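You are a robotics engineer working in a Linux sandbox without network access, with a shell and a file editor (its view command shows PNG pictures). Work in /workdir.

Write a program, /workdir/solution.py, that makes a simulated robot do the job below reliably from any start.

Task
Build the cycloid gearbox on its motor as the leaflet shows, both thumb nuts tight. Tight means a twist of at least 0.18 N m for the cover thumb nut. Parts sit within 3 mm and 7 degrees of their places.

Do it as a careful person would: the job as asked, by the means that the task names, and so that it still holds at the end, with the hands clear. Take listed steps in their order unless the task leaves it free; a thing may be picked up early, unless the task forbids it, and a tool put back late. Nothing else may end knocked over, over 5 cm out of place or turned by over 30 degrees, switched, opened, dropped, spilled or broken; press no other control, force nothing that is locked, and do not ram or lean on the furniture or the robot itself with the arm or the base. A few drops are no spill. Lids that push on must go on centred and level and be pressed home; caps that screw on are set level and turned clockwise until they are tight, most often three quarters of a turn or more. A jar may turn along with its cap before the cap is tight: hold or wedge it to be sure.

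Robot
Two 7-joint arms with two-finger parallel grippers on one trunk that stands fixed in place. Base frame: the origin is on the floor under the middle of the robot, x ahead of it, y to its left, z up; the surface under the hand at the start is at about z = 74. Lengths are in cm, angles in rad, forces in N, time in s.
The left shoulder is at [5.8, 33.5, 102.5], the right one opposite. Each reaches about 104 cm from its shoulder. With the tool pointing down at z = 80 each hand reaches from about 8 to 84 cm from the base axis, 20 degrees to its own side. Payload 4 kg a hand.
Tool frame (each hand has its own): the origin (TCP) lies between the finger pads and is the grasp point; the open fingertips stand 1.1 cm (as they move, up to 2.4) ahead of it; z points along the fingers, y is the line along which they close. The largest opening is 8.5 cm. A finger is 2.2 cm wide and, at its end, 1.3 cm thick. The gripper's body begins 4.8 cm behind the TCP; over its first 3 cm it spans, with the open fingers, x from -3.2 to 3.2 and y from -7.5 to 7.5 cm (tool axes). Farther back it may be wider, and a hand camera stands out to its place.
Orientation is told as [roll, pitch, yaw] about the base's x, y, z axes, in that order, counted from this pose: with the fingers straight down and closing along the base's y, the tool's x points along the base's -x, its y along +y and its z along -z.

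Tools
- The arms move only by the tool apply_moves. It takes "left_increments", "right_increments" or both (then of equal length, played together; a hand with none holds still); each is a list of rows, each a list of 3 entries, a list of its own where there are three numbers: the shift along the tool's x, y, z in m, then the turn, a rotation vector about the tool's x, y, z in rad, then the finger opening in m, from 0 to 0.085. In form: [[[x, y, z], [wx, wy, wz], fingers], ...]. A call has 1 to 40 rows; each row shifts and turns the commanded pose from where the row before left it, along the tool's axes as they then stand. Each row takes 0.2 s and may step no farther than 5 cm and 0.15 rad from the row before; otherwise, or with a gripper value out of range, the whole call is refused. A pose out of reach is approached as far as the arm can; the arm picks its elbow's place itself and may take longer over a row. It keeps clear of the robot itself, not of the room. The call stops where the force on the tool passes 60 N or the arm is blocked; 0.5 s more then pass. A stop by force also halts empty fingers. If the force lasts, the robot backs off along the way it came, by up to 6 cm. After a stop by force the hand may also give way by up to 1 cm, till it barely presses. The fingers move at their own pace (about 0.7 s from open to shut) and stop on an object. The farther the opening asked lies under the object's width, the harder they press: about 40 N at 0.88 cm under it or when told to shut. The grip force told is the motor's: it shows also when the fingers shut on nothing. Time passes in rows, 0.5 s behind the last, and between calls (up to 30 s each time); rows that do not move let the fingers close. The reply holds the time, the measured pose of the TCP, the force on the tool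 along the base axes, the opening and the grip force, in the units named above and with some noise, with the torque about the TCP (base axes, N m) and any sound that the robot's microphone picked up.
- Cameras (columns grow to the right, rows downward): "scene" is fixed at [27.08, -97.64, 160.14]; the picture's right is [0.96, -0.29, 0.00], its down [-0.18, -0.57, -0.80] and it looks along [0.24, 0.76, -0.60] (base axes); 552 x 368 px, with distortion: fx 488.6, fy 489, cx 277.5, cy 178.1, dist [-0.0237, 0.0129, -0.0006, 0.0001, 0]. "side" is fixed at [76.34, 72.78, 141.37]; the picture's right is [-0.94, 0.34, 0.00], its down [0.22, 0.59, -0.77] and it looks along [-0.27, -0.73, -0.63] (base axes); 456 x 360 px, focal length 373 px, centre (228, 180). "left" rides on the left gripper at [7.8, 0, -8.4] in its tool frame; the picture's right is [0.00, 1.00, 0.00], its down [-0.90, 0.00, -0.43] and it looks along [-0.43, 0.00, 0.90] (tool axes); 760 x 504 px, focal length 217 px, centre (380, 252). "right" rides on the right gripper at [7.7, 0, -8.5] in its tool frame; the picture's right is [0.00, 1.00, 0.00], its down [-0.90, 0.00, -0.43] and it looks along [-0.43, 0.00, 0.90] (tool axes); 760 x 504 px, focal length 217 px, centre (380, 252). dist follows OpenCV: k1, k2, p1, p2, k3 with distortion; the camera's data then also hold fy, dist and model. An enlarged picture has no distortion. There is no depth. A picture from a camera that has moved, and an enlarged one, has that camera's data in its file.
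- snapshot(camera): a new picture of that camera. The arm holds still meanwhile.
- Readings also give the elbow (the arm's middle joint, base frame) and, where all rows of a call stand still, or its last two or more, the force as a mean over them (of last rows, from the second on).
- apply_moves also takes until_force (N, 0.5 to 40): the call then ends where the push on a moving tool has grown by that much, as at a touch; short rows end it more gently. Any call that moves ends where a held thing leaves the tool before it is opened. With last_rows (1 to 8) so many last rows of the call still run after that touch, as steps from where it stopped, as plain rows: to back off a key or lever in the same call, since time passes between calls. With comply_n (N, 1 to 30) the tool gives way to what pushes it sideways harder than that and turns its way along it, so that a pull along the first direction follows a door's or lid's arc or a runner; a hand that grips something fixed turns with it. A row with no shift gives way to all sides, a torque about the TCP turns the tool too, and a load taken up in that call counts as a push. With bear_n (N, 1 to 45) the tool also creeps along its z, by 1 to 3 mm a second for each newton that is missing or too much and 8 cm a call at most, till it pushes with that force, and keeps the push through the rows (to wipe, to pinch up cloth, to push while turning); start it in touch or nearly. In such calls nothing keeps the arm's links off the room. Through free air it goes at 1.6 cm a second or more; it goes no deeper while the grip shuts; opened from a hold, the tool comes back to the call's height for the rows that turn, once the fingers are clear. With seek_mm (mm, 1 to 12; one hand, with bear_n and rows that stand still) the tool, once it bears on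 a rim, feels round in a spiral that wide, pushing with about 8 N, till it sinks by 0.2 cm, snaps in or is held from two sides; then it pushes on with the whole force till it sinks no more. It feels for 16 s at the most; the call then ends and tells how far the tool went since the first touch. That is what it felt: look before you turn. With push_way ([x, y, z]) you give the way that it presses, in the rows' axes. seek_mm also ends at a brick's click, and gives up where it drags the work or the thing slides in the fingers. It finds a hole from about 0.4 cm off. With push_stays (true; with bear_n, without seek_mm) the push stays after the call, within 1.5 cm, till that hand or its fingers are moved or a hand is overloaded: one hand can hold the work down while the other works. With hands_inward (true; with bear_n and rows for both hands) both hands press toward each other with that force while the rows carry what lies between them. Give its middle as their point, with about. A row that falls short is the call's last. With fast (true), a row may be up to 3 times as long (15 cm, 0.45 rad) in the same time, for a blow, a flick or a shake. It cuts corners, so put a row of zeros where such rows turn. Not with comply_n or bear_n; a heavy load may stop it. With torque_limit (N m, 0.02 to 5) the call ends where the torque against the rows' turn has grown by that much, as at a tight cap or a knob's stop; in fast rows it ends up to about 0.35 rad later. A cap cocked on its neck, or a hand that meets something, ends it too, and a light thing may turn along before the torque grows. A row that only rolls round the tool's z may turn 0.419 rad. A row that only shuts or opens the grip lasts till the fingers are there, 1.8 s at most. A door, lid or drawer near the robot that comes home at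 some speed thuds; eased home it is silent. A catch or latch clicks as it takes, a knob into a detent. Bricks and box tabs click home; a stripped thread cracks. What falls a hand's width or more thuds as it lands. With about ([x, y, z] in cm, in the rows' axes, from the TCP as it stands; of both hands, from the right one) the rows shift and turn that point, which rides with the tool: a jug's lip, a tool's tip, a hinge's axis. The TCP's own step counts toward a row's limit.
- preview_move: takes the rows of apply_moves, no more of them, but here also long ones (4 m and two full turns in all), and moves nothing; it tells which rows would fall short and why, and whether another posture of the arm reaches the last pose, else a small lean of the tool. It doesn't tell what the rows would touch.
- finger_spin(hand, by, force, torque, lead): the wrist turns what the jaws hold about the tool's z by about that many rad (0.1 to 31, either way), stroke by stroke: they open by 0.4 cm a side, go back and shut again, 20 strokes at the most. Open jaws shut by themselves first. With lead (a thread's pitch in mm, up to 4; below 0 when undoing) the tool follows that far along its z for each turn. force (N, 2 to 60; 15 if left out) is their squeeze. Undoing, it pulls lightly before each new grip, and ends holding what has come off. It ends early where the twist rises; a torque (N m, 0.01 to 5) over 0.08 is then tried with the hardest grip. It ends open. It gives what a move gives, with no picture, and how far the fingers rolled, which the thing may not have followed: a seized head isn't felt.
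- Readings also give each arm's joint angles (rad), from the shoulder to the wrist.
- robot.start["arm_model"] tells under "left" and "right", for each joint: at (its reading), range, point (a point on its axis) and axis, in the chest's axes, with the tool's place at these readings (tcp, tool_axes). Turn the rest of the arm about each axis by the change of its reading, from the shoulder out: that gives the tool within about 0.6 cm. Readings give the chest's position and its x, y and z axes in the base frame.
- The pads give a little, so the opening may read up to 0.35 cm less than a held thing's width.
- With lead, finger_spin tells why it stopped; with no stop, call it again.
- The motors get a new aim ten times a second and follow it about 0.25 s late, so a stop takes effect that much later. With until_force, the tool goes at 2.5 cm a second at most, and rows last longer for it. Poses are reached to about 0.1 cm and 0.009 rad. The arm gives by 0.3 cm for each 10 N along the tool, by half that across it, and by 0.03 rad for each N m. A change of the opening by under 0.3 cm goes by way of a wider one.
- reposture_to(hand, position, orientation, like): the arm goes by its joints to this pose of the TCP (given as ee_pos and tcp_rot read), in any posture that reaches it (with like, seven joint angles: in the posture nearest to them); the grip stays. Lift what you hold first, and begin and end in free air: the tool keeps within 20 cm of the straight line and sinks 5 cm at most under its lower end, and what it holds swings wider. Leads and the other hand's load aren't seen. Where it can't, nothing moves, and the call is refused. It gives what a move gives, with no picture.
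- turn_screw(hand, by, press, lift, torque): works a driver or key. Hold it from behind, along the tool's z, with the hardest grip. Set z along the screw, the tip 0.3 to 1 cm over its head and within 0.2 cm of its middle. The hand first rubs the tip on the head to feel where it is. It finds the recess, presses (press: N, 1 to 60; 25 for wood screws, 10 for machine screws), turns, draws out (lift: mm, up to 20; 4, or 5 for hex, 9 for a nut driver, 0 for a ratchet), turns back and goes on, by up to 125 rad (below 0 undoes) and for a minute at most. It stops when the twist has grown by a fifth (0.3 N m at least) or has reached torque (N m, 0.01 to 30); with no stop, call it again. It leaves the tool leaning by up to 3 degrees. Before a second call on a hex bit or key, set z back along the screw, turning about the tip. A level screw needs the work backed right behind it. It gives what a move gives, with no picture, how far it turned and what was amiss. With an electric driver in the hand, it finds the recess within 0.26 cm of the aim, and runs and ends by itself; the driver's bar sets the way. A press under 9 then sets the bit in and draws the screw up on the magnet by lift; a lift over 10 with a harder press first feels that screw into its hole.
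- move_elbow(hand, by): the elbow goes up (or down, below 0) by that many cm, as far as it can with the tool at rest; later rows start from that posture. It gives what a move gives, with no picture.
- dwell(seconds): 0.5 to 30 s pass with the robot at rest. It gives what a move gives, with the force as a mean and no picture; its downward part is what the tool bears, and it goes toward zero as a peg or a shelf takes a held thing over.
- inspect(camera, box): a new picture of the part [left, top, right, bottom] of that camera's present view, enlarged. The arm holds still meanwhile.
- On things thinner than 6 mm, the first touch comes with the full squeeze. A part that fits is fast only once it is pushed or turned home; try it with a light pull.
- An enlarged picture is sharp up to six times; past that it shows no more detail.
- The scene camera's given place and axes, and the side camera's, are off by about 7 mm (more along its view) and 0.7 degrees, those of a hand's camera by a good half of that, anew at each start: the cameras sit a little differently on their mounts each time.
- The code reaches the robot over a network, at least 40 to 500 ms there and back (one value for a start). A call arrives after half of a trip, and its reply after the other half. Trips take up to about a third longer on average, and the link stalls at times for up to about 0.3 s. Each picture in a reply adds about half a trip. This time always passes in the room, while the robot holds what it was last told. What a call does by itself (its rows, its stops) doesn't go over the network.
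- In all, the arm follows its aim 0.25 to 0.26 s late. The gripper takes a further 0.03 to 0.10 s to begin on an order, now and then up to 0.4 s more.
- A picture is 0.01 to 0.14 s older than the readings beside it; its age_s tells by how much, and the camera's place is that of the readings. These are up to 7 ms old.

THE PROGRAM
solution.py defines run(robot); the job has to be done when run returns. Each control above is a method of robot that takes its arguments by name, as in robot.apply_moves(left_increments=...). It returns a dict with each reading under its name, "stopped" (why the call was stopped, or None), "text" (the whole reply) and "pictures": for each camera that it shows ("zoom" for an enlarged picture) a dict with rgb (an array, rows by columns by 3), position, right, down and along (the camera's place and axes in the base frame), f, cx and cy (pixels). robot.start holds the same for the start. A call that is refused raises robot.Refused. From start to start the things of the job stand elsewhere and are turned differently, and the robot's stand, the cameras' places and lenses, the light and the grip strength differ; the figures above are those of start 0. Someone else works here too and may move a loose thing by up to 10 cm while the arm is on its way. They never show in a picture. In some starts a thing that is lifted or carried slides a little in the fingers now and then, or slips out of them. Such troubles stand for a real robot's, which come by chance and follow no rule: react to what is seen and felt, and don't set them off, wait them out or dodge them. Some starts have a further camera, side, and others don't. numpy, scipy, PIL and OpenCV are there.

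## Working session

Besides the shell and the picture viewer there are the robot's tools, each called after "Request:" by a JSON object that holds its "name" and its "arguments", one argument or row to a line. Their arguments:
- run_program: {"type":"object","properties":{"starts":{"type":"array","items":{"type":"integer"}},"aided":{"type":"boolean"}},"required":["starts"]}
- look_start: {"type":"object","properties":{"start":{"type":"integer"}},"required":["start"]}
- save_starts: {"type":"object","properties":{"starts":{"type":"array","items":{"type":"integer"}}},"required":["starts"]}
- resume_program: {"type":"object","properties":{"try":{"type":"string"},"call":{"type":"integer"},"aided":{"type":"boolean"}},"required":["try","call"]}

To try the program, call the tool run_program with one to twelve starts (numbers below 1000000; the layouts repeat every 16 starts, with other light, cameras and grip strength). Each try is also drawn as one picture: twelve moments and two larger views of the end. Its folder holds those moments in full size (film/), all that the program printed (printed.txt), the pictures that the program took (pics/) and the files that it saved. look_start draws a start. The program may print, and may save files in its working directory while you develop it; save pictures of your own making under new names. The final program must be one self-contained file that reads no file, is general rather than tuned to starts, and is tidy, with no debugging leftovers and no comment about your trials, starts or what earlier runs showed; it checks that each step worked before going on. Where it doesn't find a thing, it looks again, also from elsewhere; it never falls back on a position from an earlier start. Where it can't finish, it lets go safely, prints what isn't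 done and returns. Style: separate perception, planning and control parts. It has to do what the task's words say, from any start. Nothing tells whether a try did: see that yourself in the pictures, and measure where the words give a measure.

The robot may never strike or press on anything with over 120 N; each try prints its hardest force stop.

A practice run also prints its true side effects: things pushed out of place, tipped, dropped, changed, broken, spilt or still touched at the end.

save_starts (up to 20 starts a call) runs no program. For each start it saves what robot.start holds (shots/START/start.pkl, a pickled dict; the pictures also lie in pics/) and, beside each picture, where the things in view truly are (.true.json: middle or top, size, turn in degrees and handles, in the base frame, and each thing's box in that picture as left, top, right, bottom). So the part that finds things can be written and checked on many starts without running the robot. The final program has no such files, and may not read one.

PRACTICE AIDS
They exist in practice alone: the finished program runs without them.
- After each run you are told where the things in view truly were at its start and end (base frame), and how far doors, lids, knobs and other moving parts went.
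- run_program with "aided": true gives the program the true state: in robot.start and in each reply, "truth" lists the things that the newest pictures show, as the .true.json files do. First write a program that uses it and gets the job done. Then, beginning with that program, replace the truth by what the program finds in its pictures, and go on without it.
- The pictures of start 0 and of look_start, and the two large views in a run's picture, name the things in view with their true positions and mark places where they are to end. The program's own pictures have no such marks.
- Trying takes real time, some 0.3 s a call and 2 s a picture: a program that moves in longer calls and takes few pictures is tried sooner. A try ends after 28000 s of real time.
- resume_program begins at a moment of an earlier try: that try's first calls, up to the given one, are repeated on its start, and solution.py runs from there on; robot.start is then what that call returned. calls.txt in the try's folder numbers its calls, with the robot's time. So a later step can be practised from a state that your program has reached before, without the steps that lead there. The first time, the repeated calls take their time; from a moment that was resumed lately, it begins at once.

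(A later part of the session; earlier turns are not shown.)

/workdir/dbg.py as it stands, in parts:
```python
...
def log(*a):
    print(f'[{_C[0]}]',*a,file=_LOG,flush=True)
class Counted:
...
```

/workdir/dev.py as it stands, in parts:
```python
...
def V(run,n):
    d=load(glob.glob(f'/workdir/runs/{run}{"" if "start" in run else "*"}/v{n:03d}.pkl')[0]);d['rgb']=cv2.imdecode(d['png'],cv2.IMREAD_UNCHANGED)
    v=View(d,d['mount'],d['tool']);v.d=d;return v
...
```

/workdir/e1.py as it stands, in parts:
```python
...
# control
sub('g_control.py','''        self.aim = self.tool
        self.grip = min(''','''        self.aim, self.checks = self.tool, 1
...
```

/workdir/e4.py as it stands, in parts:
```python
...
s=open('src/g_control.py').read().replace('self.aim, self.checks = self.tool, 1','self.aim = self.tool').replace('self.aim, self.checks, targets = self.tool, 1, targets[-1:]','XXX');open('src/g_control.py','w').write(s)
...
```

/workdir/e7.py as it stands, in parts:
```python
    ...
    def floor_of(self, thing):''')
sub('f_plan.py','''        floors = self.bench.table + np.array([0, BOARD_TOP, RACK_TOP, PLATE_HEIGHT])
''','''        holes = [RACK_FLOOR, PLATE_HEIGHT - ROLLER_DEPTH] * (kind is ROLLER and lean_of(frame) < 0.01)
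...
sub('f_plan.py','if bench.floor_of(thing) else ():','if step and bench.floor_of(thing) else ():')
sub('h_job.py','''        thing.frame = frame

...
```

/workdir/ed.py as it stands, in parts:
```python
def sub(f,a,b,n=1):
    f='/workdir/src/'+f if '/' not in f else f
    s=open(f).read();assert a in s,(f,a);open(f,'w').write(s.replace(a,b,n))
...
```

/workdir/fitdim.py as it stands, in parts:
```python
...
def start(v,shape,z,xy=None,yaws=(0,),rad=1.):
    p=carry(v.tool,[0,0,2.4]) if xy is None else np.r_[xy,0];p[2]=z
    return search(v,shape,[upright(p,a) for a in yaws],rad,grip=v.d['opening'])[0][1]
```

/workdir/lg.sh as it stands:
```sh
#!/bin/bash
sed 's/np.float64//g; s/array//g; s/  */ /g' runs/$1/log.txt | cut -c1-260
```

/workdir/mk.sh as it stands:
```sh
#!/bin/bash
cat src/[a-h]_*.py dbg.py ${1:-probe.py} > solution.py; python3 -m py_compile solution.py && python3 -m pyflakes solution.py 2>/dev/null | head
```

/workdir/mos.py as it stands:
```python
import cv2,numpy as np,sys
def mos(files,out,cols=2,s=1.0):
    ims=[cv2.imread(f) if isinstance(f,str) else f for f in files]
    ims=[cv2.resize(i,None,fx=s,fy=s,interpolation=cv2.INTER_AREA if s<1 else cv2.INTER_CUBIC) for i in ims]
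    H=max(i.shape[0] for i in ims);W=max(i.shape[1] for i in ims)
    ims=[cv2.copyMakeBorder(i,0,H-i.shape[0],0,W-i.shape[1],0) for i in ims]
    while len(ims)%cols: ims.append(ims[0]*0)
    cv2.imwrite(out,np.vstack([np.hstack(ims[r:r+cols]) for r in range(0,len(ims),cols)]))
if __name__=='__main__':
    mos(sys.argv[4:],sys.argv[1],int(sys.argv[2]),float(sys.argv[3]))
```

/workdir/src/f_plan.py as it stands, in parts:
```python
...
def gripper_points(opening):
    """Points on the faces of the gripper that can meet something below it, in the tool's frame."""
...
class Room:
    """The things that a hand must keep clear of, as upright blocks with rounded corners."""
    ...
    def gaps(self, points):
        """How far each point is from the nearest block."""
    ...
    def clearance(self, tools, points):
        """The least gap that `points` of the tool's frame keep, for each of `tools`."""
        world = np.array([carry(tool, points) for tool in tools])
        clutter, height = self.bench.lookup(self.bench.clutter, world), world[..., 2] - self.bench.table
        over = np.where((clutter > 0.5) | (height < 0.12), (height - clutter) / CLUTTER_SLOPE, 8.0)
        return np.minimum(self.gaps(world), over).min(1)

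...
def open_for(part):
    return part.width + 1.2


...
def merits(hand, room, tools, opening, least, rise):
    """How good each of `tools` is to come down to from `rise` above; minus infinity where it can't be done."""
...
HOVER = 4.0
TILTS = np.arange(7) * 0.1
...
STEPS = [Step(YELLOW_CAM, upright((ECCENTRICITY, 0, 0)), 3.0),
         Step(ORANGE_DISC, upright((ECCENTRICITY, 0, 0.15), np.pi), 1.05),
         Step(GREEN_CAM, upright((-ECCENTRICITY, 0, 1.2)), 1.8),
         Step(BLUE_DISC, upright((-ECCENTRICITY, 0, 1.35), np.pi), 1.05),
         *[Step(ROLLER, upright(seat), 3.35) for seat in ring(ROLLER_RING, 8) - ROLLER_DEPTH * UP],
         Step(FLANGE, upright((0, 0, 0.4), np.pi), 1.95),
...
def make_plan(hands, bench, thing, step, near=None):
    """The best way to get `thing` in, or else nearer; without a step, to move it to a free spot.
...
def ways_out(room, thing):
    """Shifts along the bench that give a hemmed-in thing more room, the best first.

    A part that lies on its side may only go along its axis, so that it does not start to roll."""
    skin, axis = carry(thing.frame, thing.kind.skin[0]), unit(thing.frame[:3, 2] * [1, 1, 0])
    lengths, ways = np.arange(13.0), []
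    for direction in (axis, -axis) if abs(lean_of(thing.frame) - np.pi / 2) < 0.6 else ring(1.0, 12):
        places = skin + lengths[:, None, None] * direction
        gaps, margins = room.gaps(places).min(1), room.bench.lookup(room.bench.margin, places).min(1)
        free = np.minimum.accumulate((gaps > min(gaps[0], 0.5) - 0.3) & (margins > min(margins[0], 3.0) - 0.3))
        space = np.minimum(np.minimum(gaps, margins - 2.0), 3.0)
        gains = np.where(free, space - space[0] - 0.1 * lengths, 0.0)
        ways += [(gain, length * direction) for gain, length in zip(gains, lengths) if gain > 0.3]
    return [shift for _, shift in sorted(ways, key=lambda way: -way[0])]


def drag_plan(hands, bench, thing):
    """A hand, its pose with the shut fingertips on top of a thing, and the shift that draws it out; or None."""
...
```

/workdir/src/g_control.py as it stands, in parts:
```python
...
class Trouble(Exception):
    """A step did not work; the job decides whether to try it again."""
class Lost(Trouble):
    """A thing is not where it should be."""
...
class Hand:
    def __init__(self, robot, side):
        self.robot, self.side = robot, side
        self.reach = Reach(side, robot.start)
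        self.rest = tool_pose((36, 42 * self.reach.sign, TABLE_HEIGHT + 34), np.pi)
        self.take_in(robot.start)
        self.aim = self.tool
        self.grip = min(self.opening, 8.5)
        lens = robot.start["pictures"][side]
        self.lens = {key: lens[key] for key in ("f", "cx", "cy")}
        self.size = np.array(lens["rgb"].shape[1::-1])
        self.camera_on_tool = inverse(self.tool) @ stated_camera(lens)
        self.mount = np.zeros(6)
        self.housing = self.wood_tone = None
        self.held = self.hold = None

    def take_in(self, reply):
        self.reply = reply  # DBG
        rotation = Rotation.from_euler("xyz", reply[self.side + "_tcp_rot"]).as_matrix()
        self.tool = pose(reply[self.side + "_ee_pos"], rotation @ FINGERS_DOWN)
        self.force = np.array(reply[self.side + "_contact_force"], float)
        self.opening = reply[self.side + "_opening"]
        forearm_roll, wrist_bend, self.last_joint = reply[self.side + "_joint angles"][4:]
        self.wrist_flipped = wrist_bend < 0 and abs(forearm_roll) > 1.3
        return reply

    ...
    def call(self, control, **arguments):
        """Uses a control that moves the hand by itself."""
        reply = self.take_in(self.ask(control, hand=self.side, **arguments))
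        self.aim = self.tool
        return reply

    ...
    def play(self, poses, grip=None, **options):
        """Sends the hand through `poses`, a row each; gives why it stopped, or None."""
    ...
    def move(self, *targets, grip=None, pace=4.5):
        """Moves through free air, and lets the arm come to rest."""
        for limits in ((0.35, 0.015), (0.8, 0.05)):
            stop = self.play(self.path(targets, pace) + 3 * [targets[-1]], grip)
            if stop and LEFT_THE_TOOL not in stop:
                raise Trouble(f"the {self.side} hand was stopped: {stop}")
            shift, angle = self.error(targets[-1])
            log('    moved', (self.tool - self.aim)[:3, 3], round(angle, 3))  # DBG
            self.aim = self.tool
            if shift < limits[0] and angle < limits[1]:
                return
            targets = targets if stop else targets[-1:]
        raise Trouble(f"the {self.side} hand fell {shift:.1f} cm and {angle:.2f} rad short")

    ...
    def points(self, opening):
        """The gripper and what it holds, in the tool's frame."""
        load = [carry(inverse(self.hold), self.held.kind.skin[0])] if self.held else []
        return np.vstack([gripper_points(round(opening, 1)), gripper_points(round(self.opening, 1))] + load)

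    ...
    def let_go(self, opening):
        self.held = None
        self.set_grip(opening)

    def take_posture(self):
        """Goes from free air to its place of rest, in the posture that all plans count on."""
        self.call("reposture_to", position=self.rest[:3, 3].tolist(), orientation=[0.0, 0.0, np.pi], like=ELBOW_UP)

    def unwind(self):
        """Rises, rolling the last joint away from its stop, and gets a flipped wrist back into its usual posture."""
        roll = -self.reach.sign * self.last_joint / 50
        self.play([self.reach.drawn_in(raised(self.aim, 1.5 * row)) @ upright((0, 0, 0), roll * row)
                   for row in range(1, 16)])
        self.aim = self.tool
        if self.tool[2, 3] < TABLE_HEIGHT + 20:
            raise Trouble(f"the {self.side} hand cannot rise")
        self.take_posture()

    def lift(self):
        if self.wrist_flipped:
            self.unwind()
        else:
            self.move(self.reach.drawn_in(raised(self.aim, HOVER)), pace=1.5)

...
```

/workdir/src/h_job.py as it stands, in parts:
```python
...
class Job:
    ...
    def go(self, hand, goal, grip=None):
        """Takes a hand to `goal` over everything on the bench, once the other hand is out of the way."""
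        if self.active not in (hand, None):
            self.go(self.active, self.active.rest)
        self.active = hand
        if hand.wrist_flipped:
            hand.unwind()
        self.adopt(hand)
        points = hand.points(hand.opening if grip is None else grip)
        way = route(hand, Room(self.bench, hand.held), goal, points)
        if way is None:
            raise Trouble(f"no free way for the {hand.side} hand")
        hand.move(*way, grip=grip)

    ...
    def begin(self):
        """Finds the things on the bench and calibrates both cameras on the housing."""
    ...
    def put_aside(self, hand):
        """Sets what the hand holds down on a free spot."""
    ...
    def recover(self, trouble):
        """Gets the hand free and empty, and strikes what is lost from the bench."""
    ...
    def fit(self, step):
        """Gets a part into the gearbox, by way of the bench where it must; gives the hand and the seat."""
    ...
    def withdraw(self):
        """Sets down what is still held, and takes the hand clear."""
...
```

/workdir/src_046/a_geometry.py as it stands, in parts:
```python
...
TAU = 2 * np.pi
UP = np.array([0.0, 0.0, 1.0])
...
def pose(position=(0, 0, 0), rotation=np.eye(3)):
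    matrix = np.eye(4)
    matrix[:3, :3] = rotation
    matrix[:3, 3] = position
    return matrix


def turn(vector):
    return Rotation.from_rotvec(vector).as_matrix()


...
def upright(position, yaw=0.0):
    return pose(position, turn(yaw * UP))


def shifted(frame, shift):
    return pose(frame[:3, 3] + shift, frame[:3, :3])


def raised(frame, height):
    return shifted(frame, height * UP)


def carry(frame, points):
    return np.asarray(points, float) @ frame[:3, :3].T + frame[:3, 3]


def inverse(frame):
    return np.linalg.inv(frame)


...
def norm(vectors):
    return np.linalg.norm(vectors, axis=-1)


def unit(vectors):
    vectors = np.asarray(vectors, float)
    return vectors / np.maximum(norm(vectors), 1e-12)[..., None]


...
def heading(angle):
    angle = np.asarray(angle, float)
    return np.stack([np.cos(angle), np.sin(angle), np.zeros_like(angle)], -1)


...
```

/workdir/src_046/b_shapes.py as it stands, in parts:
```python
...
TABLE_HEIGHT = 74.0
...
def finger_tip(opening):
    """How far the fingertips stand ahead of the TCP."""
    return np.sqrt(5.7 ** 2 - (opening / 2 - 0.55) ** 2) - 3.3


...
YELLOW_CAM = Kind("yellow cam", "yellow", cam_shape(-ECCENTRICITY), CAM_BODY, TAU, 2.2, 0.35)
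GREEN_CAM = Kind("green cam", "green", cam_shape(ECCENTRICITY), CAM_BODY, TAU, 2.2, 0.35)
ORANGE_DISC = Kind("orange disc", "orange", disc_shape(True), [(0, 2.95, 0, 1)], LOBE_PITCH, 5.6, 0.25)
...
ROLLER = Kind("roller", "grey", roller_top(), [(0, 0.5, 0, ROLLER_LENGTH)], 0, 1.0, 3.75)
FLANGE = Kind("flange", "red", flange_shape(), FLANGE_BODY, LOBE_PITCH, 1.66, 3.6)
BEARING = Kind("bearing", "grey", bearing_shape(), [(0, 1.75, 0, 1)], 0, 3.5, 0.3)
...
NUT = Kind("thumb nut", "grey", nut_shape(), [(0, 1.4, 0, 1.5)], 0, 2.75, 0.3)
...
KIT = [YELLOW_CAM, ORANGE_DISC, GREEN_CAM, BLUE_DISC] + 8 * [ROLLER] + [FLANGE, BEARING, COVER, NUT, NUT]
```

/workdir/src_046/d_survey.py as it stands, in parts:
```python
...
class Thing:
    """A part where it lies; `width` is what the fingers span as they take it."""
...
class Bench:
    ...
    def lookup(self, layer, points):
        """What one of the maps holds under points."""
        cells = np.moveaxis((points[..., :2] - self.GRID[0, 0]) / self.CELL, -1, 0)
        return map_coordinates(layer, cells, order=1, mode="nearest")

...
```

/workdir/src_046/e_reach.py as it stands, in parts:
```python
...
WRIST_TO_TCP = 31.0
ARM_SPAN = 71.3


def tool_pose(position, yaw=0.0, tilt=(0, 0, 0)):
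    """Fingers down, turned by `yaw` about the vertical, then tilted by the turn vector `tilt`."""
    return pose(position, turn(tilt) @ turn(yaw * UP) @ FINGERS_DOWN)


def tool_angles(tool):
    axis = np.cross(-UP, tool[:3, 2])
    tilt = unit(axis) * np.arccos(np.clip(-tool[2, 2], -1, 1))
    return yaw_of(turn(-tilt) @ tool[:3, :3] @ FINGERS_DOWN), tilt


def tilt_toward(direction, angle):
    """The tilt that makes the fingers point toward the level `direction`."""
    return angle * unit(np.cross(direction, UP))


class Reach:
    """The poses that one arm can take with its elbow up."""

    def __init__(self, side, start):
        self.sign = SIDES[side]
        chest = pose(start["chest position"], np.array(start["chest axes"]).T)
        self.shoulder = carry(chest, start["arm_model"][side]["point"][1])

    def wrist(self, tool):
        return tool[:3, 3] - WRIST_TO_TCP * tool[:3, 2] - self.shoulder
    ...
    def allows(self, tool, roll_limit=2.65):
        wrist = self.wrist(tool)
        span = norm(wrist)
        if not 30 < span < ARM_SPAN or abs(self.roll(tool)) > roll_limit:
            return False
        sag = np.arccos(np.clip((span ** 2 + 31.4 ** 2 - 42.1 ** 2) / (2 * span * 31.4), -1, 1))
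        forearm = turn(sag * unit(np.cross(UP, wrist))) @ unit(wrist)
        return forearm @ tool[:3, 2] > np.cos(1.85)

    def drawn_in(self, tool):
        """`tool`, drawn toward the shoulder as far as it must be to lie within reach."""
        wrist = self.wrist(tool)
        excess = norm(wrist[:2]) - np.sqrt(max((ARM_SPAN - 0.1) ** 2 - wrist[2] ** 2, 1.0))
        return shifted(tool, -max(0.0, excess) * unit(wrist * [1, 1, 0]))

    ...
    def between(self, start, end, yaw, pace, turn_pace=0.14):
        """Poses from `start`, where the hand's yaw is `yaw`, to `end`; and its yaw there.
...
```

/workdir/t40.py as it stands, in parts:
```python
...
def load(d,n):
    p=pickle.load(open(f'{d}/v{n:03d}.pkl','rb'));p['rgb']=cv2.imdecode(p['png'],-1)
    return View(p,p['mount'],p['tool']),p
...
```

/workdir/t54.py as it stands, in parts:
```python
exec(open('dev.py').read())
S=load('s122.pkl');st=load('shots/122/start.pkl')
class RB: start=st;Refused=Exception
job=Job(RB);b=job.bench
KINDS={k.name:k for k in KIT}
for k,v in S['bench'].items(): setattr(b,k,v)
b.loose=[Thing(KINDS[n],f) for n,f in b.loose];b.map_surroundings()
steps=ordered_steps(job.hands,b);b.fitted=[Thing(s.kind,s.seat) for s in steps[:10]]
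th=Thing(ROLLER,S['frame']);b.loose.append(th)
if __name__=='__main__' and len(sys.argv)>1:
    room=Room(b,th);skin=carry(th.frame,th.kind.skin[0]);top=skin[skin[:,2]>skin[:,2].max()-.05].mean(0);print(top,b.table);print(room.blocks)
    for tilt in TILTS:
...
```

```bash
cd /workdir && F(){ grep -v "moved\|tap\|calib\|flat\|examine\|missing\|wide" runs/049_start$1/log.txt | cut -c1-170 | sed 's/array//g;s/np.float64//g'; }; F 5 | grep -B6 -A8 "drag right"; echo; F 8 | grep -B6 -A16 "drag right"; echo; F 12 | head -12; echo; F 122 | head -8
```

```text
[190] plan right None [ 52.398 -10.535  80.059] -2.44 [-0. -0.  0.] None
[195] grip 0.95 33.5 [-0.1 -0.5  0.5] [ 0.062 -0.015  0.011]
[196] == RECOVERED 1 []
[198] == DROP 2 board [ 56.645 -17.378  74.209] [-0.052  0.999  0.   ]
[200] TROUBLE the roller was dropped [ 56.45 -14.9   79.82] 2.14
[210] locate [47, 48, 49] roller at [ 56.6 -14.6  76.2] 0.65 (([ 56.78, -14.56,  74.41]), 90) true [([56.6, -14.6, 74.5], 90)]
[210] drag right [ 56.777 -14.563  77.257] ((3.141592653589793), ([ 0., -0.,  0.])) [ -0.51  -10.988   0.   ]
[214] dragged [ -0.437 -11.007   0.113] [1.1 1.6 4.5]
[215] TROUBLE the roller could not be taken as it lay [ 56.29 -25.68  81.18] 0.0
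[227] locate [51, 52, 53] roller at [ 56.4 -25.   76.2] 0.64 (([ 56.5 , -24.84,  74.41]), 90) true [([56.4, -24.9, 74.5], 90)]
[227] plan right (1.0, False) [ 56.477 -25.335  76.733] 1.53 [ 0.599 -0.023  0.   ] (([ 54., -27.]), (0.0))
[232] grip 0.94 33.5 [0.1 0.6 0.9] [ 0.053 -0.015 -0.053]
[235] down [-0.003 -0.023  0.035] [ 0.5 -0.7  0.5]
[237] plan right None [ 53.997 -27.023  80.059] -2.88 [ 0. -0.  0.] None
[239] plan right None [ 53.792 -26.935  80.059] -2.97 [-0. -0.  0.] None

[132] TROUBLE the roller was dropped [ 66.22 -14.82  79.97] 2.24
[144] locate [34, 35, 36] roller at [ 65.5 -14.6  76.2] 0.69 (([ 65.38, -14.69,  74.44]), 90) true [([65.3, -14.7, 74.5], 90)]
[144] plan right None [69.57  -9.458 76.129] -2.77 [ 0. -0.  0.] (([61.5,  4.5]), (0.0))
[147] plan right None [69.52  -9.437 76.129] -2.75 [ 0. -0.  0.] (([61.5,  4.5]), (0.0))
[151] grip 5.7 42.7 [ 0.1 -0.1  0.2] [ 0.03  -0.043  0.021]
[154] down [-0.024 -0.083  0.02 ] [-0.3 -0.2 -0.1]
[156] drag right [ 65.387 -14.686  77.305] ((3.141592653589793), ([ 0., -0.,  0.])) [  2.208 -11.795  -0.   ]
[160] dragged [  2.543 -11.644   0.025] [-0.9  0.6  4.6]
[161] TROUBLE the roller could not be taken as it lay [ 67.96 -26.44  81.06] 0.02
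[173] locate [39, 40, 41] roller at [ 67.8 -25.8  76.2] 0.61 (([ 67.62, -25.7 ,  74.44]), 90) true [([67.5, -25.7, 74.5], 90)]
[173] plan right (1.0, False) [ 67.928 -27.324  76.62 ] -1.38 [ 0.786  0.15  -0.   ] (([ 69. , -25.5]), (0.0))
[179] grip 1.01 42.6 [ 0.2 -1.   0.8] [ 0.012 -0.056  0.06 ]
[182] down [ 0.016 -0.1    0.103] [-0.5  0.   0.9]
[184] plan right None [ 69.016 -25.6    80.091] -2.79 [ 0. -0.  0.] None
[186] plan right None [ 69.027 -25.609  80.091] -2.79 [ 0. -0.  0.] None
[189] grip 0.97 42.5 [ 1.   0.7 -0.2] [-0.037 -0.011 -0.001]
[190] == RECOVERED 1 []
[192] == DROP 2 rack [ 45.045 -27.393  74.242] [0.338 0.941 0.   ]
[194] TROUBLE the roller was dropped [ 45.85 -25.01  80.06] 2.23
[205] locate [44, 45, 46] roller at [ 46.  -24.2  76.2] 0.61 (([ 45.87, -24.13,  74.44]), 90) true [([45.8, -24.2, 74.5], 90)]
[205] plan right (1.0, False) [ 46.652 -21.401  76.704] -1.85 [-0.673  0.193  0.   ] (([ 46.5, -19.5]), (0.0))
[208] TROUBLE the roller could not be reached: the fingers met something [ 46.65 -21.43  77.17] 2.22
[218] locate [48, 49, 50] roller at [ 46.  -24.2  76.2] 0.61 (([ 45.85, -24.14,  74.44]), 90) true [([45.8, -24.2, 74.5], 90)]

[50] plan right None [ 61.227 -30.242  80.75 ] -2.37 [ 0. -0.  0.] None
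[52] plan right None [ 61.77  -29.757  80.663] -2.44 [-0. -0.  0.] None
[57] grip 1.0 25.3 [ 0.   0.4 -0.2] [0.01  0.007 0.047]
[60] == DROP 0 rack [ 56.056 -26.267  74.213] [ 0.984 -0.178  0.   ]
[62] TROUBLE the roller was dropped [ 58.51 -26.76  79.95] 2.17
[72] locate [25, 26, 27] roller at [ 58.5 -25.8  76.2] 0.81 (([ 56.82, -29.28,  76.81]), 0) true [([56.9, -29.4, 76.9], 0)]
[72] plan right None [ 56.815 -29.278  80.663] -2.44 [-0. -0.  0.] None
[74] plan right None [ 56.765 -29.255  80.663] -2.44 [-0.  0.  0.] None
[79] grip 1.0 24.9 [-0.3 -0.6  0.2] [ 0.015  0.035 -0.043]
[80] == RECOVERED 0 []
[82] == DROP 1 rack [ 52.083 -37.71   74.213] [-0.381 -0.925  0.   ]
[84] TROUBLE the roller was dropped [ 51.21 -39.88  79.8 ] 2.26

[49] plan right None [ 54.011 -26.57   80.75 ] -2.5 [ 0. -0.  0.] None
[51] plan right None [ 54.065 -26.502  80.66 ] -2.44 [-0. -0.  0.] None
[56] grip 1.0 35.5 [ 0.8  0.5 -0.6] [-0.005 -0.008  0.01 ]
[59] == DROP 0 board [ 50.77  -11.11   74.211] [ 0.214 -0.977  0.   ]
[61] TROUBLE the roller was dropped [ 51.15 -13.55  79.98] 2.23
[72] locate [25, 26, 27] roller at [ 51.  -13.   76.2] 0.04 (([ 53.22, -13.53,  75.21]), 90) true [([59.0, -27.6, 76.9], 0)]
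[78] locate [28, 29, 30] roller at [ 52.8 -12.   76.4] 0.01 (([ 52.8 , -12.21,  75.21]), 90) true [([59.0, -27.6, 76.9], 0)]
[84] locate [31, 32, 33] roller at [52.8 -6.  76.4] 0.00 None true [([59.0, -27.6, 76.9], 0)]
```

```bash
cd /workdir && R(){ grep -A22 "^\[$2\]" runs/049_start$1/replies.txt | grep "^\[\|$3_joint\|$3_ee\|$3_tcp\|$3_elbow\|stopped\|short\|reach" | head -6 | cut -c1-330; }; for c in 269 270 271 274 289 291; do R 3 $c right; done; echo; for c in 377 379 380 382; do R 8 $c left; done; python3 -c "
import pickle;s=pickle.load(open('shots/122/start.pkl','rb'));print(s['arm_model']['left']['range'],s['arm_model']['right']['range'])"
```

```text
[269] apply_moves {'right_increments': 6}
right_ee_pos: [54.75, -5.55, 80.56]
right_tcp_rot: [0.0, 0.904, -1.927]
right_joint angles: [2.602, -1.15, 2.204, 2.026, 0.712, -0.079, 0.644]
right_elbow: [39.65, -51.4, 120.15]
[270] apply_moves {'right_increments': 21}
right_ee_pos: [53.01, -2.28, 80.98]
right_tcp_rot: [0.326, 0.012, -1.433]
right_joint angles: [3.06, -1.326, 1.637, 1.777, 1.674, 1.442, -0.009]
right_elbow: [46.45, -35.43, 113.25]
right hand out of reach, approached as far as the arm can: row 10 (row 10: joint 1 at its end (1 is at the shoulder); short by 0.4 cm and 0.105 rad)
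[271] apply_moves {'right_increments': 10}
right_ee_pos: [52.98, -2.39, 80.98]
right_tcp_rot: [0.326, 0.012, -1.433]
right_joint angles: [3.058, -1.321, 1.644, 1.78, 1.669, 1.433, -0.01]
right_elbow: [46.82, -34.9, 113.24]
right hand out of reach, approached as far as the arm can: row 1 (row 1: joint 1 at its end (1 is at the shoulder); short by 0.5 cm and 0.105 rad)
[274] apply_moves {'right_increments': 10}
right_ee_pos: [53.03, -2.3, 84.98]
right_tcp_rot: [0.323, 0.005, -1.433]
right_joint angles: [3.06, -1.255, 1.597, 1.74, 1.587, 1.471, 0.037]
right_elbow: [45.74, -35.13, 116.01]
right hand out of reach, approached as far as the arm can: row 1 (row 1: joint 1 at its end (1 is at the shoulder); short by 0.7 cm and 0.105 rad)
[289] apply_moves {'right_increments': 10}
right_ee_pos: [53.16, -2.67, 104.44]
right_tcp_rot: [0.328, -0.014, -1.431]
right_joint angles: [3.06, -0.819, 1.639, 1.422, 1.129, 1.513, 0.377]
right_elbow: [36.21, -34.33, 131.72]
right hand out of reach, approached as far as the arm can: row 1 (row 1: joint 1 at its end (1 is at the shoulder); short by 3.3 cm and 0.105 rad)
[291] apply_moves {'right_increments': 5}
right_ee_pos: [53.33, -2.9, 107.62]
right_tcp_rot: [0.333, -0.005, -1.44]
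right_joint angles: [3.061, -0.775, 1.639, 1.351, 1.086, 1.548, 0.428]
right_elbow: [35.19, -33.91, 133.15]
right hand out of reach, approached as far as the arm can: row 2 (row 2: joint 1 at its end (1 is at the shoulder); short by 0.9 cm and 0.017 rad)

[377] apply_moves {'left_increments': 12, 'until_force': 2}
left_ee_pos: [45.01, -19.43, 79.58]
left_tcp_rot: [-0.001, -0.569, 0.789]
left_joint angles: [1.194, 1.25, 0.094, 0.648, 0.44, 1.477, 1.107]
left_elbow: [21.45, -3.95, 115.72]
stopped in row 11 (left hand): the force on the tool changed by as much as was asked; the commanded pose now lies on the row's line, as far along as the tool got
[379] apply_moves {'left_increments': 6}
left_ee_pos: [45.09, -19.3, 81.57]
left_tcp_rot: [0.007, -0.566, 0.784]
left_joint angles: [1.189, 1.229, 0.091, 0.63, 0.438, 1.515, 1.131]
left_elbow: [21.14, -3.73, 116.35]
left hand out of reach, approached as far as the arm can: row 2 (row 2: the arm would meet the other arm; short by 0.6 cm and 0.0 rad)
[380] apply_moves {'left_increments': 5}
left_ee_pos: [45.09, -19.3, 81.58]
left_tcp_rot: [0.009, -0.567, 0.784]
left_joint angles: [1.189, 1.229, 0.091, 0.628, 0.438, 1.517, 1.133]
left_elbow: [21.58, -3.48, 116.36]
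left hand out of reach, approached as far as the arm can: row 1 (row 1: the arm would meet the other arm; short by 1.1 cm and 0.0 rad)
[382] apply_moves {'left_increments': 6}
left_ee_pos: [45.08, -19.3, 81.66]
left_tcp_rot: [0.009, -0.567, 0.784]
left_joint angles: [1.189, 1.227, 0.091, 0.627, 0.438, 1.518, 1.133]
left_elbow: [21.29, -3.38, 116.63]
left hand out of reach, approached as far as the arm can: row 1 (row 1: the arm would meet the other arm; short by 1.3 cm and 0.0 rad)
[[-3.05433, 3.05433], [-2.19911, 2.19911], [-3.05433, 3.05433], [0.03491, 2.53073], [-3.05433, 3.05433], [-2.04204, 2.04204], [-3.05433, 3.05433]] [[-3.05433, 3.05433], [-2.19911, 2.19911], [-3.05433, 3.05433], [0.03491, 2.53073], [-3.05433, 3.05433], [-2.04204, 2.04204], [-3.05433, 3.05433]]
```

```bash
cd /workdir && cat > t56.py <<'EOF'
exec(open('dev.py').read())
def state(run,n,start):
    S=load(f'runs/{run}/loc{n:03d}.pkl');st=load('shots/122/start.pkl')
    class RB: start=st;Refused=Exception
    job=Job(RB);b=job.bench;KINDS={k.name:k for k in KIT}
    for k in ('table','housing','rack'): setattr(b,k,S[k])
    b.margin,b.clutter=S['margin'].astype(np.float32),S['clutter'].astype(np.float32)
    b.loose=[Thing(KINDS[n],f) for n,f in S['loose']];b.fitted=[Thing(KINDS[n],f) for n,f in S['fitted']]
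    th=Thing(KINDS[S['kind']],S['frame']);b.loose.append(th);return job,b,th
if __name__=='__main__' and len(sys.argv)>1:
    job,b,th=state('049_start12',39,12)
    room=Room(b,th);print(th.frame,carry(inverse(b.rack),carry(th.frame,[[0,0,0],[0,0,4.6]])))
    print(ways_out(room,th))
    skin=carry(th.frame,th.kind.skin[0]);axis=unit(th.frame[:3,2]*[1,1,0])
    for d in (axis,-axis):
        places=skin+np.arange(13.)[:,None,None]*d;print(d,room.gaps(places).min(1),b.lookup(b.margin,places).min(1))
    top=skin[skin[:,2]>skin[:,2].max()-.05].mean(0)
    for tilt in TILTS:
        tools=[tool_pose((0,0,0),yaw,tilt_toward(heading(yaw),sign*tilt)) for yaw in np.arange(24)*TAU/24 for sign in (1,-1)]
        tools=[shifted(t,top-carry(t,(0,0,finger_tip(0.0)))) for t in tools]
        c=room.clearance(tools,gripper_points(0.0));print(tilt,np.sort(c)[::-1][:6],[sum(h.reach.allows(t) for t in tools) for h in job.hands])
    cv2.imwrite('m.png',V('049_start12',39).rgb[:,:,::-1])
EOF
python3 t56.py 1
cat > t57.py <<'EOF'
import glob,re,numpy as np
for f in sorted(glob.glob('runs/045_*/replies.txt'))+sorted(glob.glob('runs/049_*/replies.txt')):
    s=open(f).read();out=[]
    for side in('right','left'):
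        J=np.array([eval(x) for x in re.findall(side+r'_joint angles: (\[.*?\])',s)])
        out.append(f"{side} |j1|max {abs(J[:,0]).max():.2f} |j3|max {abs(J[:,2]).max():.2f} j2 {J[:,1].min():.2f}..{J[:,1].max():.2f} j2<-.3 {np.mean(J[:,1]<-.3):.2f}")
    print(f[5:17],*out,s.count('out of reach'))
EOF
python3 t57.py
```

```text
[[  0.071  -0.182   0.981  56.06 ]
 [ -0.355   0.914   0.196 -26.083]
 [ -0.932  -0.362  -0.     74.413]
 [  0.      0.      0.      1.   ]] [[ 9.904  3.068  0.413]
 [11.264 -1.326  0.413]]
[]
[ 0.981  0.196 -0.   ] [ 0.198  0.003 -0.193 -0.356 -0.481 -0.644 -0.683 -0.758 -0.8   -0.8   -0.8   -0.8   -0.77 ] [10.962 11.943 12.924 13.904 14.885 15.866 16.846 17.621 16.601 15.587 14.568 13.548 12.563]
[-0.981 -0.196  0.   ] [0.198 0.394 0.33  0.293 0.324 0.369 0.413 0.624 1.568 2.524 3.479 4.434 5.39 ] [10.962  9.982  9.001  8.02   7.04   6.059  5.078  4.097  3.117  2.136  1.155  0.175  0.   ]
0.0 [0.448 0.448 0.362 0.362 0.181 0.181] [np.int64(42), 0]
0.1 [0.454 0.454 0.342 0.342 0.289 0.289] [np.int64(41), 0]
0.2 [0.449 0.449 0.399 0.399 0.379 0.379] [np.int64(41), 0]
0.30000000000000004 [0.448 0.448 0.423 0.423 0.368 0.368] [np.int64(40), np.int64(7)]
0.4 [0.342 0.342 0.3   0.3   0.24  0.24 ] [np.int64(40), np.int64(11)]
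0.5 [0.244 0.244 0.224 0.214 0.172 0.172] [np.int64(40), np.int64(11)]
0.6000000000000001 [0.173 0.173 0.165 0.106 0.049 0.049] [np.int64(38), np.int64(13)]
045_start100 right |j1|max 0.69 |j3|max 0.92 j2 0.00..1.28 j2<-.3 0.00 left |j1|max 0.82 |j3|max 0.83 j2 0.01..1.27 j2<-.3 0.00 0
045_start101 right |j1|max 0.76 |j3|max 0.96 j2 0.01..1.27 j2<-.3 0.00 left |j1|max 0.82 |j3|max 1.08 j2 0.00..1.26 j2<-.3 0.00 0
045_start102 right |j1|max 0.68 |j3|max 0.86 j2 0.01..1.26 j2<-.3 0.00 left |j1|max 0.82 |j3|max 0.81 j2 0.01..1.22 j2<-.3 0.00 0
045_start103 right |j1|max 0.77 |j3|max 0.79 j2 0.01..1.27 j2<-.3 0.00 left |j1|max 0.87 |j3|max 0.66 j2 -0.00..1.27 j2<-.3 0.00 0
045_start104 right |j1|max 0.76 |j3|max 0.77 j2 -0.01..1.23 j2<-.3 0.00 left |j1|max 0.96 |j3|max 0.64 j2 -0.00..1.14 j2<-.3 0.00 0
045_start105 right |j1|max 0.76 |j3|max 0.63 j2 0.00..1.28 j2<-.3 0.00 left |j1|max 0.85 |j3|max 0.61 j2 0.01..1.24 j2<-.3 0.00 0
045_start106 right |j1|max 0.72 |j3|max 0.89 j2 0.00..1.23 j2<-.3 0.00 left |j1|max 0.83 |j3|max 0.82 j2 0.00..1.12 j2<-.3 0.00 0
045_start107 right |j1|max 0.77 |j3|max 1.02 j2 0.01..1.20 j2<-.3 0.00 left |j1|max 0.81 |j3|max 0.80 j2 -0.01..1.19 j2<-.3 0.00 0
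045_start108 right |j1|max 0.70 |j3|max 0.99 j2 0.01..1.25 j2<-.3 0.00 left |j1|max 1.31 |j3|max 0.89 j2 -0.02..1.36 j2<-.3 0.00 0
045_start109 right |j1|max 0.76 |j3|max 0.67 j2 0.00..1.41 j2<-.3 0.00 left |j1|max 0.92 |j3|max 1.40 j2 0.00..1.23 j2<-.3 0.00 0
045_start110 right |j1|max 0.69 |j3|max 0.96 j2 0.00..1.23 j2<-.3 0.00 left |j1|max 0.96 |j3|max 0.69 j2 -0.00..1.17 j2<-.3 0.00 0
045_start111 right |j1|max 0.73 |j3|max 0.70 j2 -0.00..1.26 j2<-.3 0.00 left |j1|max 0.71 |j3|max 0.76 j2 -0.00..1.24 j2<-.3 0.00 0
049_start12/ right |j1|max 1.31 |j3|max 0.97 j2 0.02..1.31 j2<-.3 0.00 left |j1|max 0.86 |j3|max 1.23 j2 0.02..1.16 j2<-.3 0.00 0
049_start122 right |j1|max 1.40 |j3|max 1.16 j2 0.02..1.22 j2<-.3 0.00 left |j1|max 0.82 |j3|max 0.86 j2 0.00..1.12 j2<-.3 0.00 0
049_start14/ right |j1|max 1.55 |j3|max 1.85 j2 0.02..1.37 j2<-.3 0.00 left |j1|max 0.97 |j3|max 0.59 j2 0.01..1.13 j2<-.3 0.00 0
049_start3/r right |j1|max 3.06 |j3|max 2.29 j2 -1.33..1.27 j2<-.3 0.18 left |j1|max 2.29 |j3|max 1.81 j2 -0.86..1.46 j2<-.3 0.00 34
049_start5/r right |j1|max 1.45 |j3|max 1.99 j2 -0.03..1.51 j2<-.3 0.00 left |j1|max 1.47 |j3|max 0.83 j2 -0.02..1.28 j2<-.3 0.00 0
049_start8/r right |j1|max 0.84 |j3|max 1.04 j2 -0.00..1.48 j2<-.3 0.00 left |j1|max 1.38 |j3|max 0.93 j2 -0.02..1.31 j2<-.3 0.00 14
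```

View /workdir/m.png

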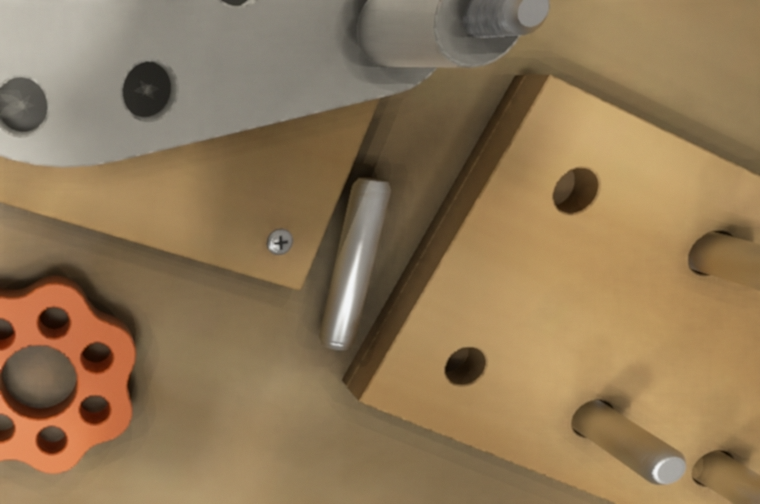

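```bash
cd /workdir && python3 - <<'EOF'
from ed import *
sub('f_plan.py','''        space = np.minimum(np.minimum(gaps, margins - 2.0), 3.0)
        gains = np.where(free, space - space[0] - 0.1 * lengths, 0.0)''','''        space = np.minimum(np.minimum(gaps, margins - 1.5), 3.0)
        gains = np.where(free, space - space[0] - 0.04 * lengths, 0.0)''')
sub('e_reach.py','''ARM_SPAN = 71.3
''','''ARM_SPAN = 71.3
LEFT_REST = np.array([36, 42, TABLE_HEIGHT + 34])
''')
sub('e_reach.py','''    """The poses that one arm can take with its elbow up."""''','''    """The poses that one arm can take with its elbow up, while the other one rests."""''')
sub('e_reach.py','''["point"][1])
''','''["point"][1])
        self.other_hand = LEFT_REST * [1, -self.sign, 1] - self.shoulder
''')
sub('e_reach.py','''        if not 30 < span < ARM_SPAN or abs(self.roll(tool)) > roll_limit:''','''        if not 30 < span < ARM_SPAN or norm((wrist - self.other_hand)[:2]) < 20 or abs(self.roll(tool)) > roll_limit:''')
sub('g_control.py','''tool_pose((36, 42 * self.reach.sign, TABLE_HEIGHT + 34), np.pi)''','''tool_pose(LEFT_REST * [1, self.reach.sign, 1], np.pi)''')
sub('g_control.py','''        forearm_roll, wrist_bend, self.last_joint = reply[self.side + "_joint angles"][4:]
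        self.wrist_flipped = wrist_bend < 0 and abs(forearm_roll) > 1.3
''','''        shoulder_turn, shoulder_bend, _, _, forearm_roll, wrist_bend, self.last_joint = \\
            reply[self.side + "_joint angles"]
        self.cramped = (shoulder_bend < 0 and abs(shoulder_turn) > 1.8) or (wrist_bend < 0 and abs(forearm_roll) > 1.3)
''')
sub('g_control.py','''        raise Trouble(f"the {self.side} hand fell {shift:.1f} cm and {angle:.2f} rad short")''','''        self.cramped = True
        raise Trouble(f"the {self.side} hand fell {shift:.1f} cm and {angle:.2f} rad short")''')
between('g_control.py','    def unwind(self):','    def lift(self):','''    def unwind(self):
        """Gets a cramped arm back into its usual posture.

        First it rises, straight or else toward its shoulder, and rolls the last joint away from its stop."""
        for inward in (0.0, 1.0):
            way = 1.5 * UP + inward * unit((self.reach.shoulder - self.aim[:3, 3]) * [1, 1, 0])
            roll = -self.reach.sign * self.last_joint / 50
            self.play([self.reach.drawn_in(shifted(self.aim, way * row)) @ upright((0, 0, 0), roll * row)
                       for row in range(1, 16)])
            self.aim = self.tool
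            if self.tool[2, 3] > TABLE_HEIGHT + 20:
                return self.take_posture()
        raise Trouble(f"the {self.side} hand cannot rise")

''')
sub('g_control.py','if self.wrist_flipped:','if self.cramped:')
sub('h_job.py','if hand.wrist_flipped:','if hand.cramped:')
EOF
grep -n "wrist_flipped" src/*.py; cat > t58.py <<'EOF'
exec(open('t56.py').read())
job,b,th=state('049_start12',39,12)
import time;t=time.time();p=drag_plan(job.hands,b,th);print(time.time()-t)
if p:
    print(p[0].side,p[1][:3,3],tool_angles(p[1]),p[2])
    th.frame=shifted(th.frame,p[2]);q=make_plan(job.hands,b,th,STEPS[4]);print(q and (q.merit,q.hand.side,q.grasp[:3,3],q.grip))
job,b,th=state('049_start8',74,8)
q=make_plan(job.hands,b,th,STEPS[4]);print(q and (q.merit,q.hand.side,q.grasp[:3,3],q.grip,q.spot[:3,3]))
exec(open('t54.py').read().split("if __name__")[0]);p=drag_plan(job.hands,b,th);print(p[0].side,p[1][:3,3],tool_angles(p[1]),p[2])
EOF
python3 t58.py; grep -n "joint angles" -B8 runs/049_start3/replies.txt | grep "left_joint\|^[0-9]*-\[" | awk '/left_joint/{split($0,a,"[");split(a[2],j,","); if(j[2]<-0.3) print prev, $0} {prev=$0}' | cut -c1-200 | head
```

```text
4.004953622817993
(np.float64(-0.09787089404728455), 'left', array([ 43.827, -22.086,  76.361]), Grip(width=1.0, lengthwise=False, low=0.04, high=4.56), array([ 46.5  , -19.5  ,  73.942]))
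left [51.061 -4.466 77.273] (np.float64(2.6179938779914944), array([ 0., -0.,  0.])) [-2.252  5.561  0.   ]
1-[1] reposture_to {'hand': 'right', 'position': [36.0, -42.0, 108.0], 'orientation': [0.0, 0.0, 3.141592653589793], 'like': [-0.5, 0.05, -0.3, 1.7, 0.0, 1.4, 0.3]} 9:left_joint angles: [2.295, -0.86,
```

```bash
cd /workdir && python3 - <<'EOF'
from ed import *
between('f_plan.py','def drag_plan(','class HoleFinder','''def drag_plan(hands, bench, thing):
    """A hand, its pose with the shut fingertips on top of a thing, and the shift that draws it out; or None."""
    def rated(hand, tools, shift):
        return merits(hand, room, [shifted(tool, shift) for tool in tools], 0.0, 0.0, HOVER)

    room, skin = Room(bench, thing), carry(thing.frame, thing.kind.skin[0])
    top, shifts = skin[skin[:, 2] > skin[:, 2].max() - 0.05].mean(0), ways_out(room, thing)[:6]
    for tilt, off_middle, hand in itertools.product(TILTS[::2], (0.0, 0.7, -0.7), hands):
        tools = [tool_pose((0, 0, 0), yaw, tilt_toward(heading(yaw), sign * tilt))
                 for yaw in np.arange(24) * TAU / 24 for sign in ((1, -1) if tilt else (1,))]
        tools = [shifted(tool, top - carry(tool, (off_middle, 0, finger_tip(0.0)))) for tool in tools]
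        tools = list(itertools.compress(tools, np.isfinite(rated(hand, tools, 0.0))))
        for shift in shifts if tools else ():
            values = sum(rated(hand, tools, part * shift) for part in np.linspace(0, 1, 7))
            if np.isfinite(values.max()):
                return hand, tools[values.argmax()], shift
    return None


''')
EOF
python3 t58.py; cat >> t58.py <<'EOF'
job,b,th=state('049_start12',39,12);room=Room(b,th);sh=ways_out(room,th);print(sh)
skin=carry(th.frame,th.kind.skin[0]);top=skin[skin[:,2]>skin[:,2].max()-.05].mean(0)
for tilt in TILTS[::2]:
  for x in (0,.7,-.7):
    tools=[tool_pose((0,0,0),yaw,tilt_toward(heading(yaw),sign*tilt)) for yaw in np.arange(24)*TAU/24 for sign in (1,-1)]
    tools=[shifted(t,top-carry(t,(x,0,finger_tip(0.0)))) for t in tools]
    c=np.array([room.clearance([shifted(t,p*sh[0]) for t in tools],gripper_points(0.0)) for p in np.linspace(0,1,7)]);k=c.min(0).argmax();print(round(tilt,1),x,c[:,k])
EOF
python3 t58.py | tail -13
```

```text
0.5950977802276611
right [ 58.318 -24.943  77.261] (np.float64(1.5707963267948963), array([ 0., -0.,  0.])) [-7.845 -1.565  0.   ]
(np.float64(1.8306020221899613), 'right', array([ 50.47 , -27.198,  76.513]), Grip(width=1.0, lengthwise=False, low=0.04, high=4.56))
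(np.float64(-0.09787089404728455), 'left', array([ 43.827, -22.086,  76.361]), Grip(width=1.0, lengthwise=False, low=0.04, high=4.56), array([ 46.5  , -19.5  ,  73.942]))
right [51.061 -4.466 77.273] (np.float64(2.6179938779914944), array([ 0., -0.,  0.])) [-2.252  5.561  0.   ]
[array([-7.845, -1.565,  0.   ])]
0.0 0 [ 0.362  0.174 -0.221 -0.225  0.135  1.409  2.682]
0.0 0.7 [0.175 0.175 0.65  0.397 0.137 1.302 2.576]
0.0 -0.7 [0.175 0.175 0.65  0.397 0.137 1.302 2.576]
0.2 0 [ 0.194  0.145 -0.128 -0.12   0.335  1.527  2.738]
0.2 0.7 [0.386 0.467 0.476 0.082 0.117 1.309 2.502]
0.2 -0.7 [0.386 0.467 0.476 0.082 0.117 1.309 2.502]
0.4 0 [ 0.182  0.219 -0.101 -0.06   0.399  1.592  2.803]
0.4 0.7 [0.548 0.394 0.159 0.18  0.271 1.136 1.677]
0.4 -0.7 [0.548 0.394 0.159 0.18  0.271 1.136 2.076]
0.6 0 [ 0.049  0.278 -0.08  -0.043  0.504  1.697  2.908]
0.6 0.7 [ 0.372  0.267 -0.09  -0.07   0.191  1.136  2.341]
0.6 -0.7 [0.484 0.117 0.083 0.083 0.083 1.031 1.257]
```

```bash
cd /workdir && cat > probe_hem2.py <<'EOF'
def _stand(job,step):
    Job.put_in=lambda self,hand,step: None
    return job.fit(step)[0]
def _drops(robot):
    job=Job(robot);job.begin();b=job.bench
    rng=np.random.default_rng(int(abs(b.housing[0,3]*1000+b.housing[1,3]*7777))%100000)
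    S={s.kind:s for s in STEPS};gone=set()
    order=[ROLLER]+list(rng.permutation([GREEN_CAM,NUT,BEARING,YELLOW_CAM,FLANGE,ORANGE_DISC,ROLLER]))[:5]
    for n,kind in enumerate(order):
        if kind in gone: continue
        try:
            hand=_stand(job,S[kind]);thing=hand.held;room=Room(b,thing)
            if n==0:
                job.go(hand,tool_pose((55,30*hand.reach.sign,100),np.pi))
                try: hand.call('reposture_to',position=hand.tool[:3,3].tolist(),orientation=[0.,0.,np.pi],like=[2.7*-hand.reach.sign,-.6,2.7*-hand.reach.sign,1.7,0,1.2,0])
                except Trouble as t: log(t)
                log('== FLIP',hand.reply[hand.side+'_joint angles'],hand.cramped)
            for _ in range(20000):
                base,(hx,hy)=(b.housing,(8.5,6.0)) if rng.random()<.75 else (b.rack,(8.5,4.5))
                s=rng.choice([-1,1]);gap=rng.uniform(-1.5,1.0)+kind.radius*.5
                p=np.array([rng.uniform(-hx,hx)*.8,s*(hy+gap),0]) if rng.random()<.7 else np.array([s*(hx+gap),rng.uniform(-hy,hy)*.8,0])
                p=carry(base,p);p[2]=b.table+rng.uniform(1.5,7);d=heading(rng.uniform(0,TAU))
                frame=pose(p,turn(rng.uniform(.1,.5)*np.cross(UP,d))@turn(rng.uniform(0,TAU)*UP));tool=frame@hand.hold
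                if b.lookup(b.margin,p[None])[0]>8 and hand.reach.allows(tool) and hand.reach.allows(raised(tool,4)) and room.clearance([tool],hand.points(open_for(thing)+.5))[0]>.3: break
            else: log('no pose');job.put_aside(hand);continue
            job.go(hand,raised(tool,4));hand.move(tool,pace=1)
            log('== DROP',n,kind.name,'board' if base is b.housing else 'rack',p,hand.reply[hand.side+'_joint angles'])
            thing.frame=hand.part;hand.let_go(open_for(thing)+.5);hand.call('dwell',seconds=2)
            job.recover(Lost(thing,'was dropped'))
            hand=_stand(job,S[kind]);log('== RECOVERED',n,kind.name)
            job.put_aside(hand)
        except Lost as t:
            log('== probe slip',t);job.recover(t)
        except (Trouble,Unfinished) as t:
            log('== FAILED',n,kind.name,t);gone.add(kind);job.withdraw()
    job.withdraw()
def run(robot):
    try: _drops(Counted(robot))
    except Exception:
        import traceback;log(traceback.format_exc());raise
EOF
./mk.sh probe_hem2.py
```

```text
(no output)
```

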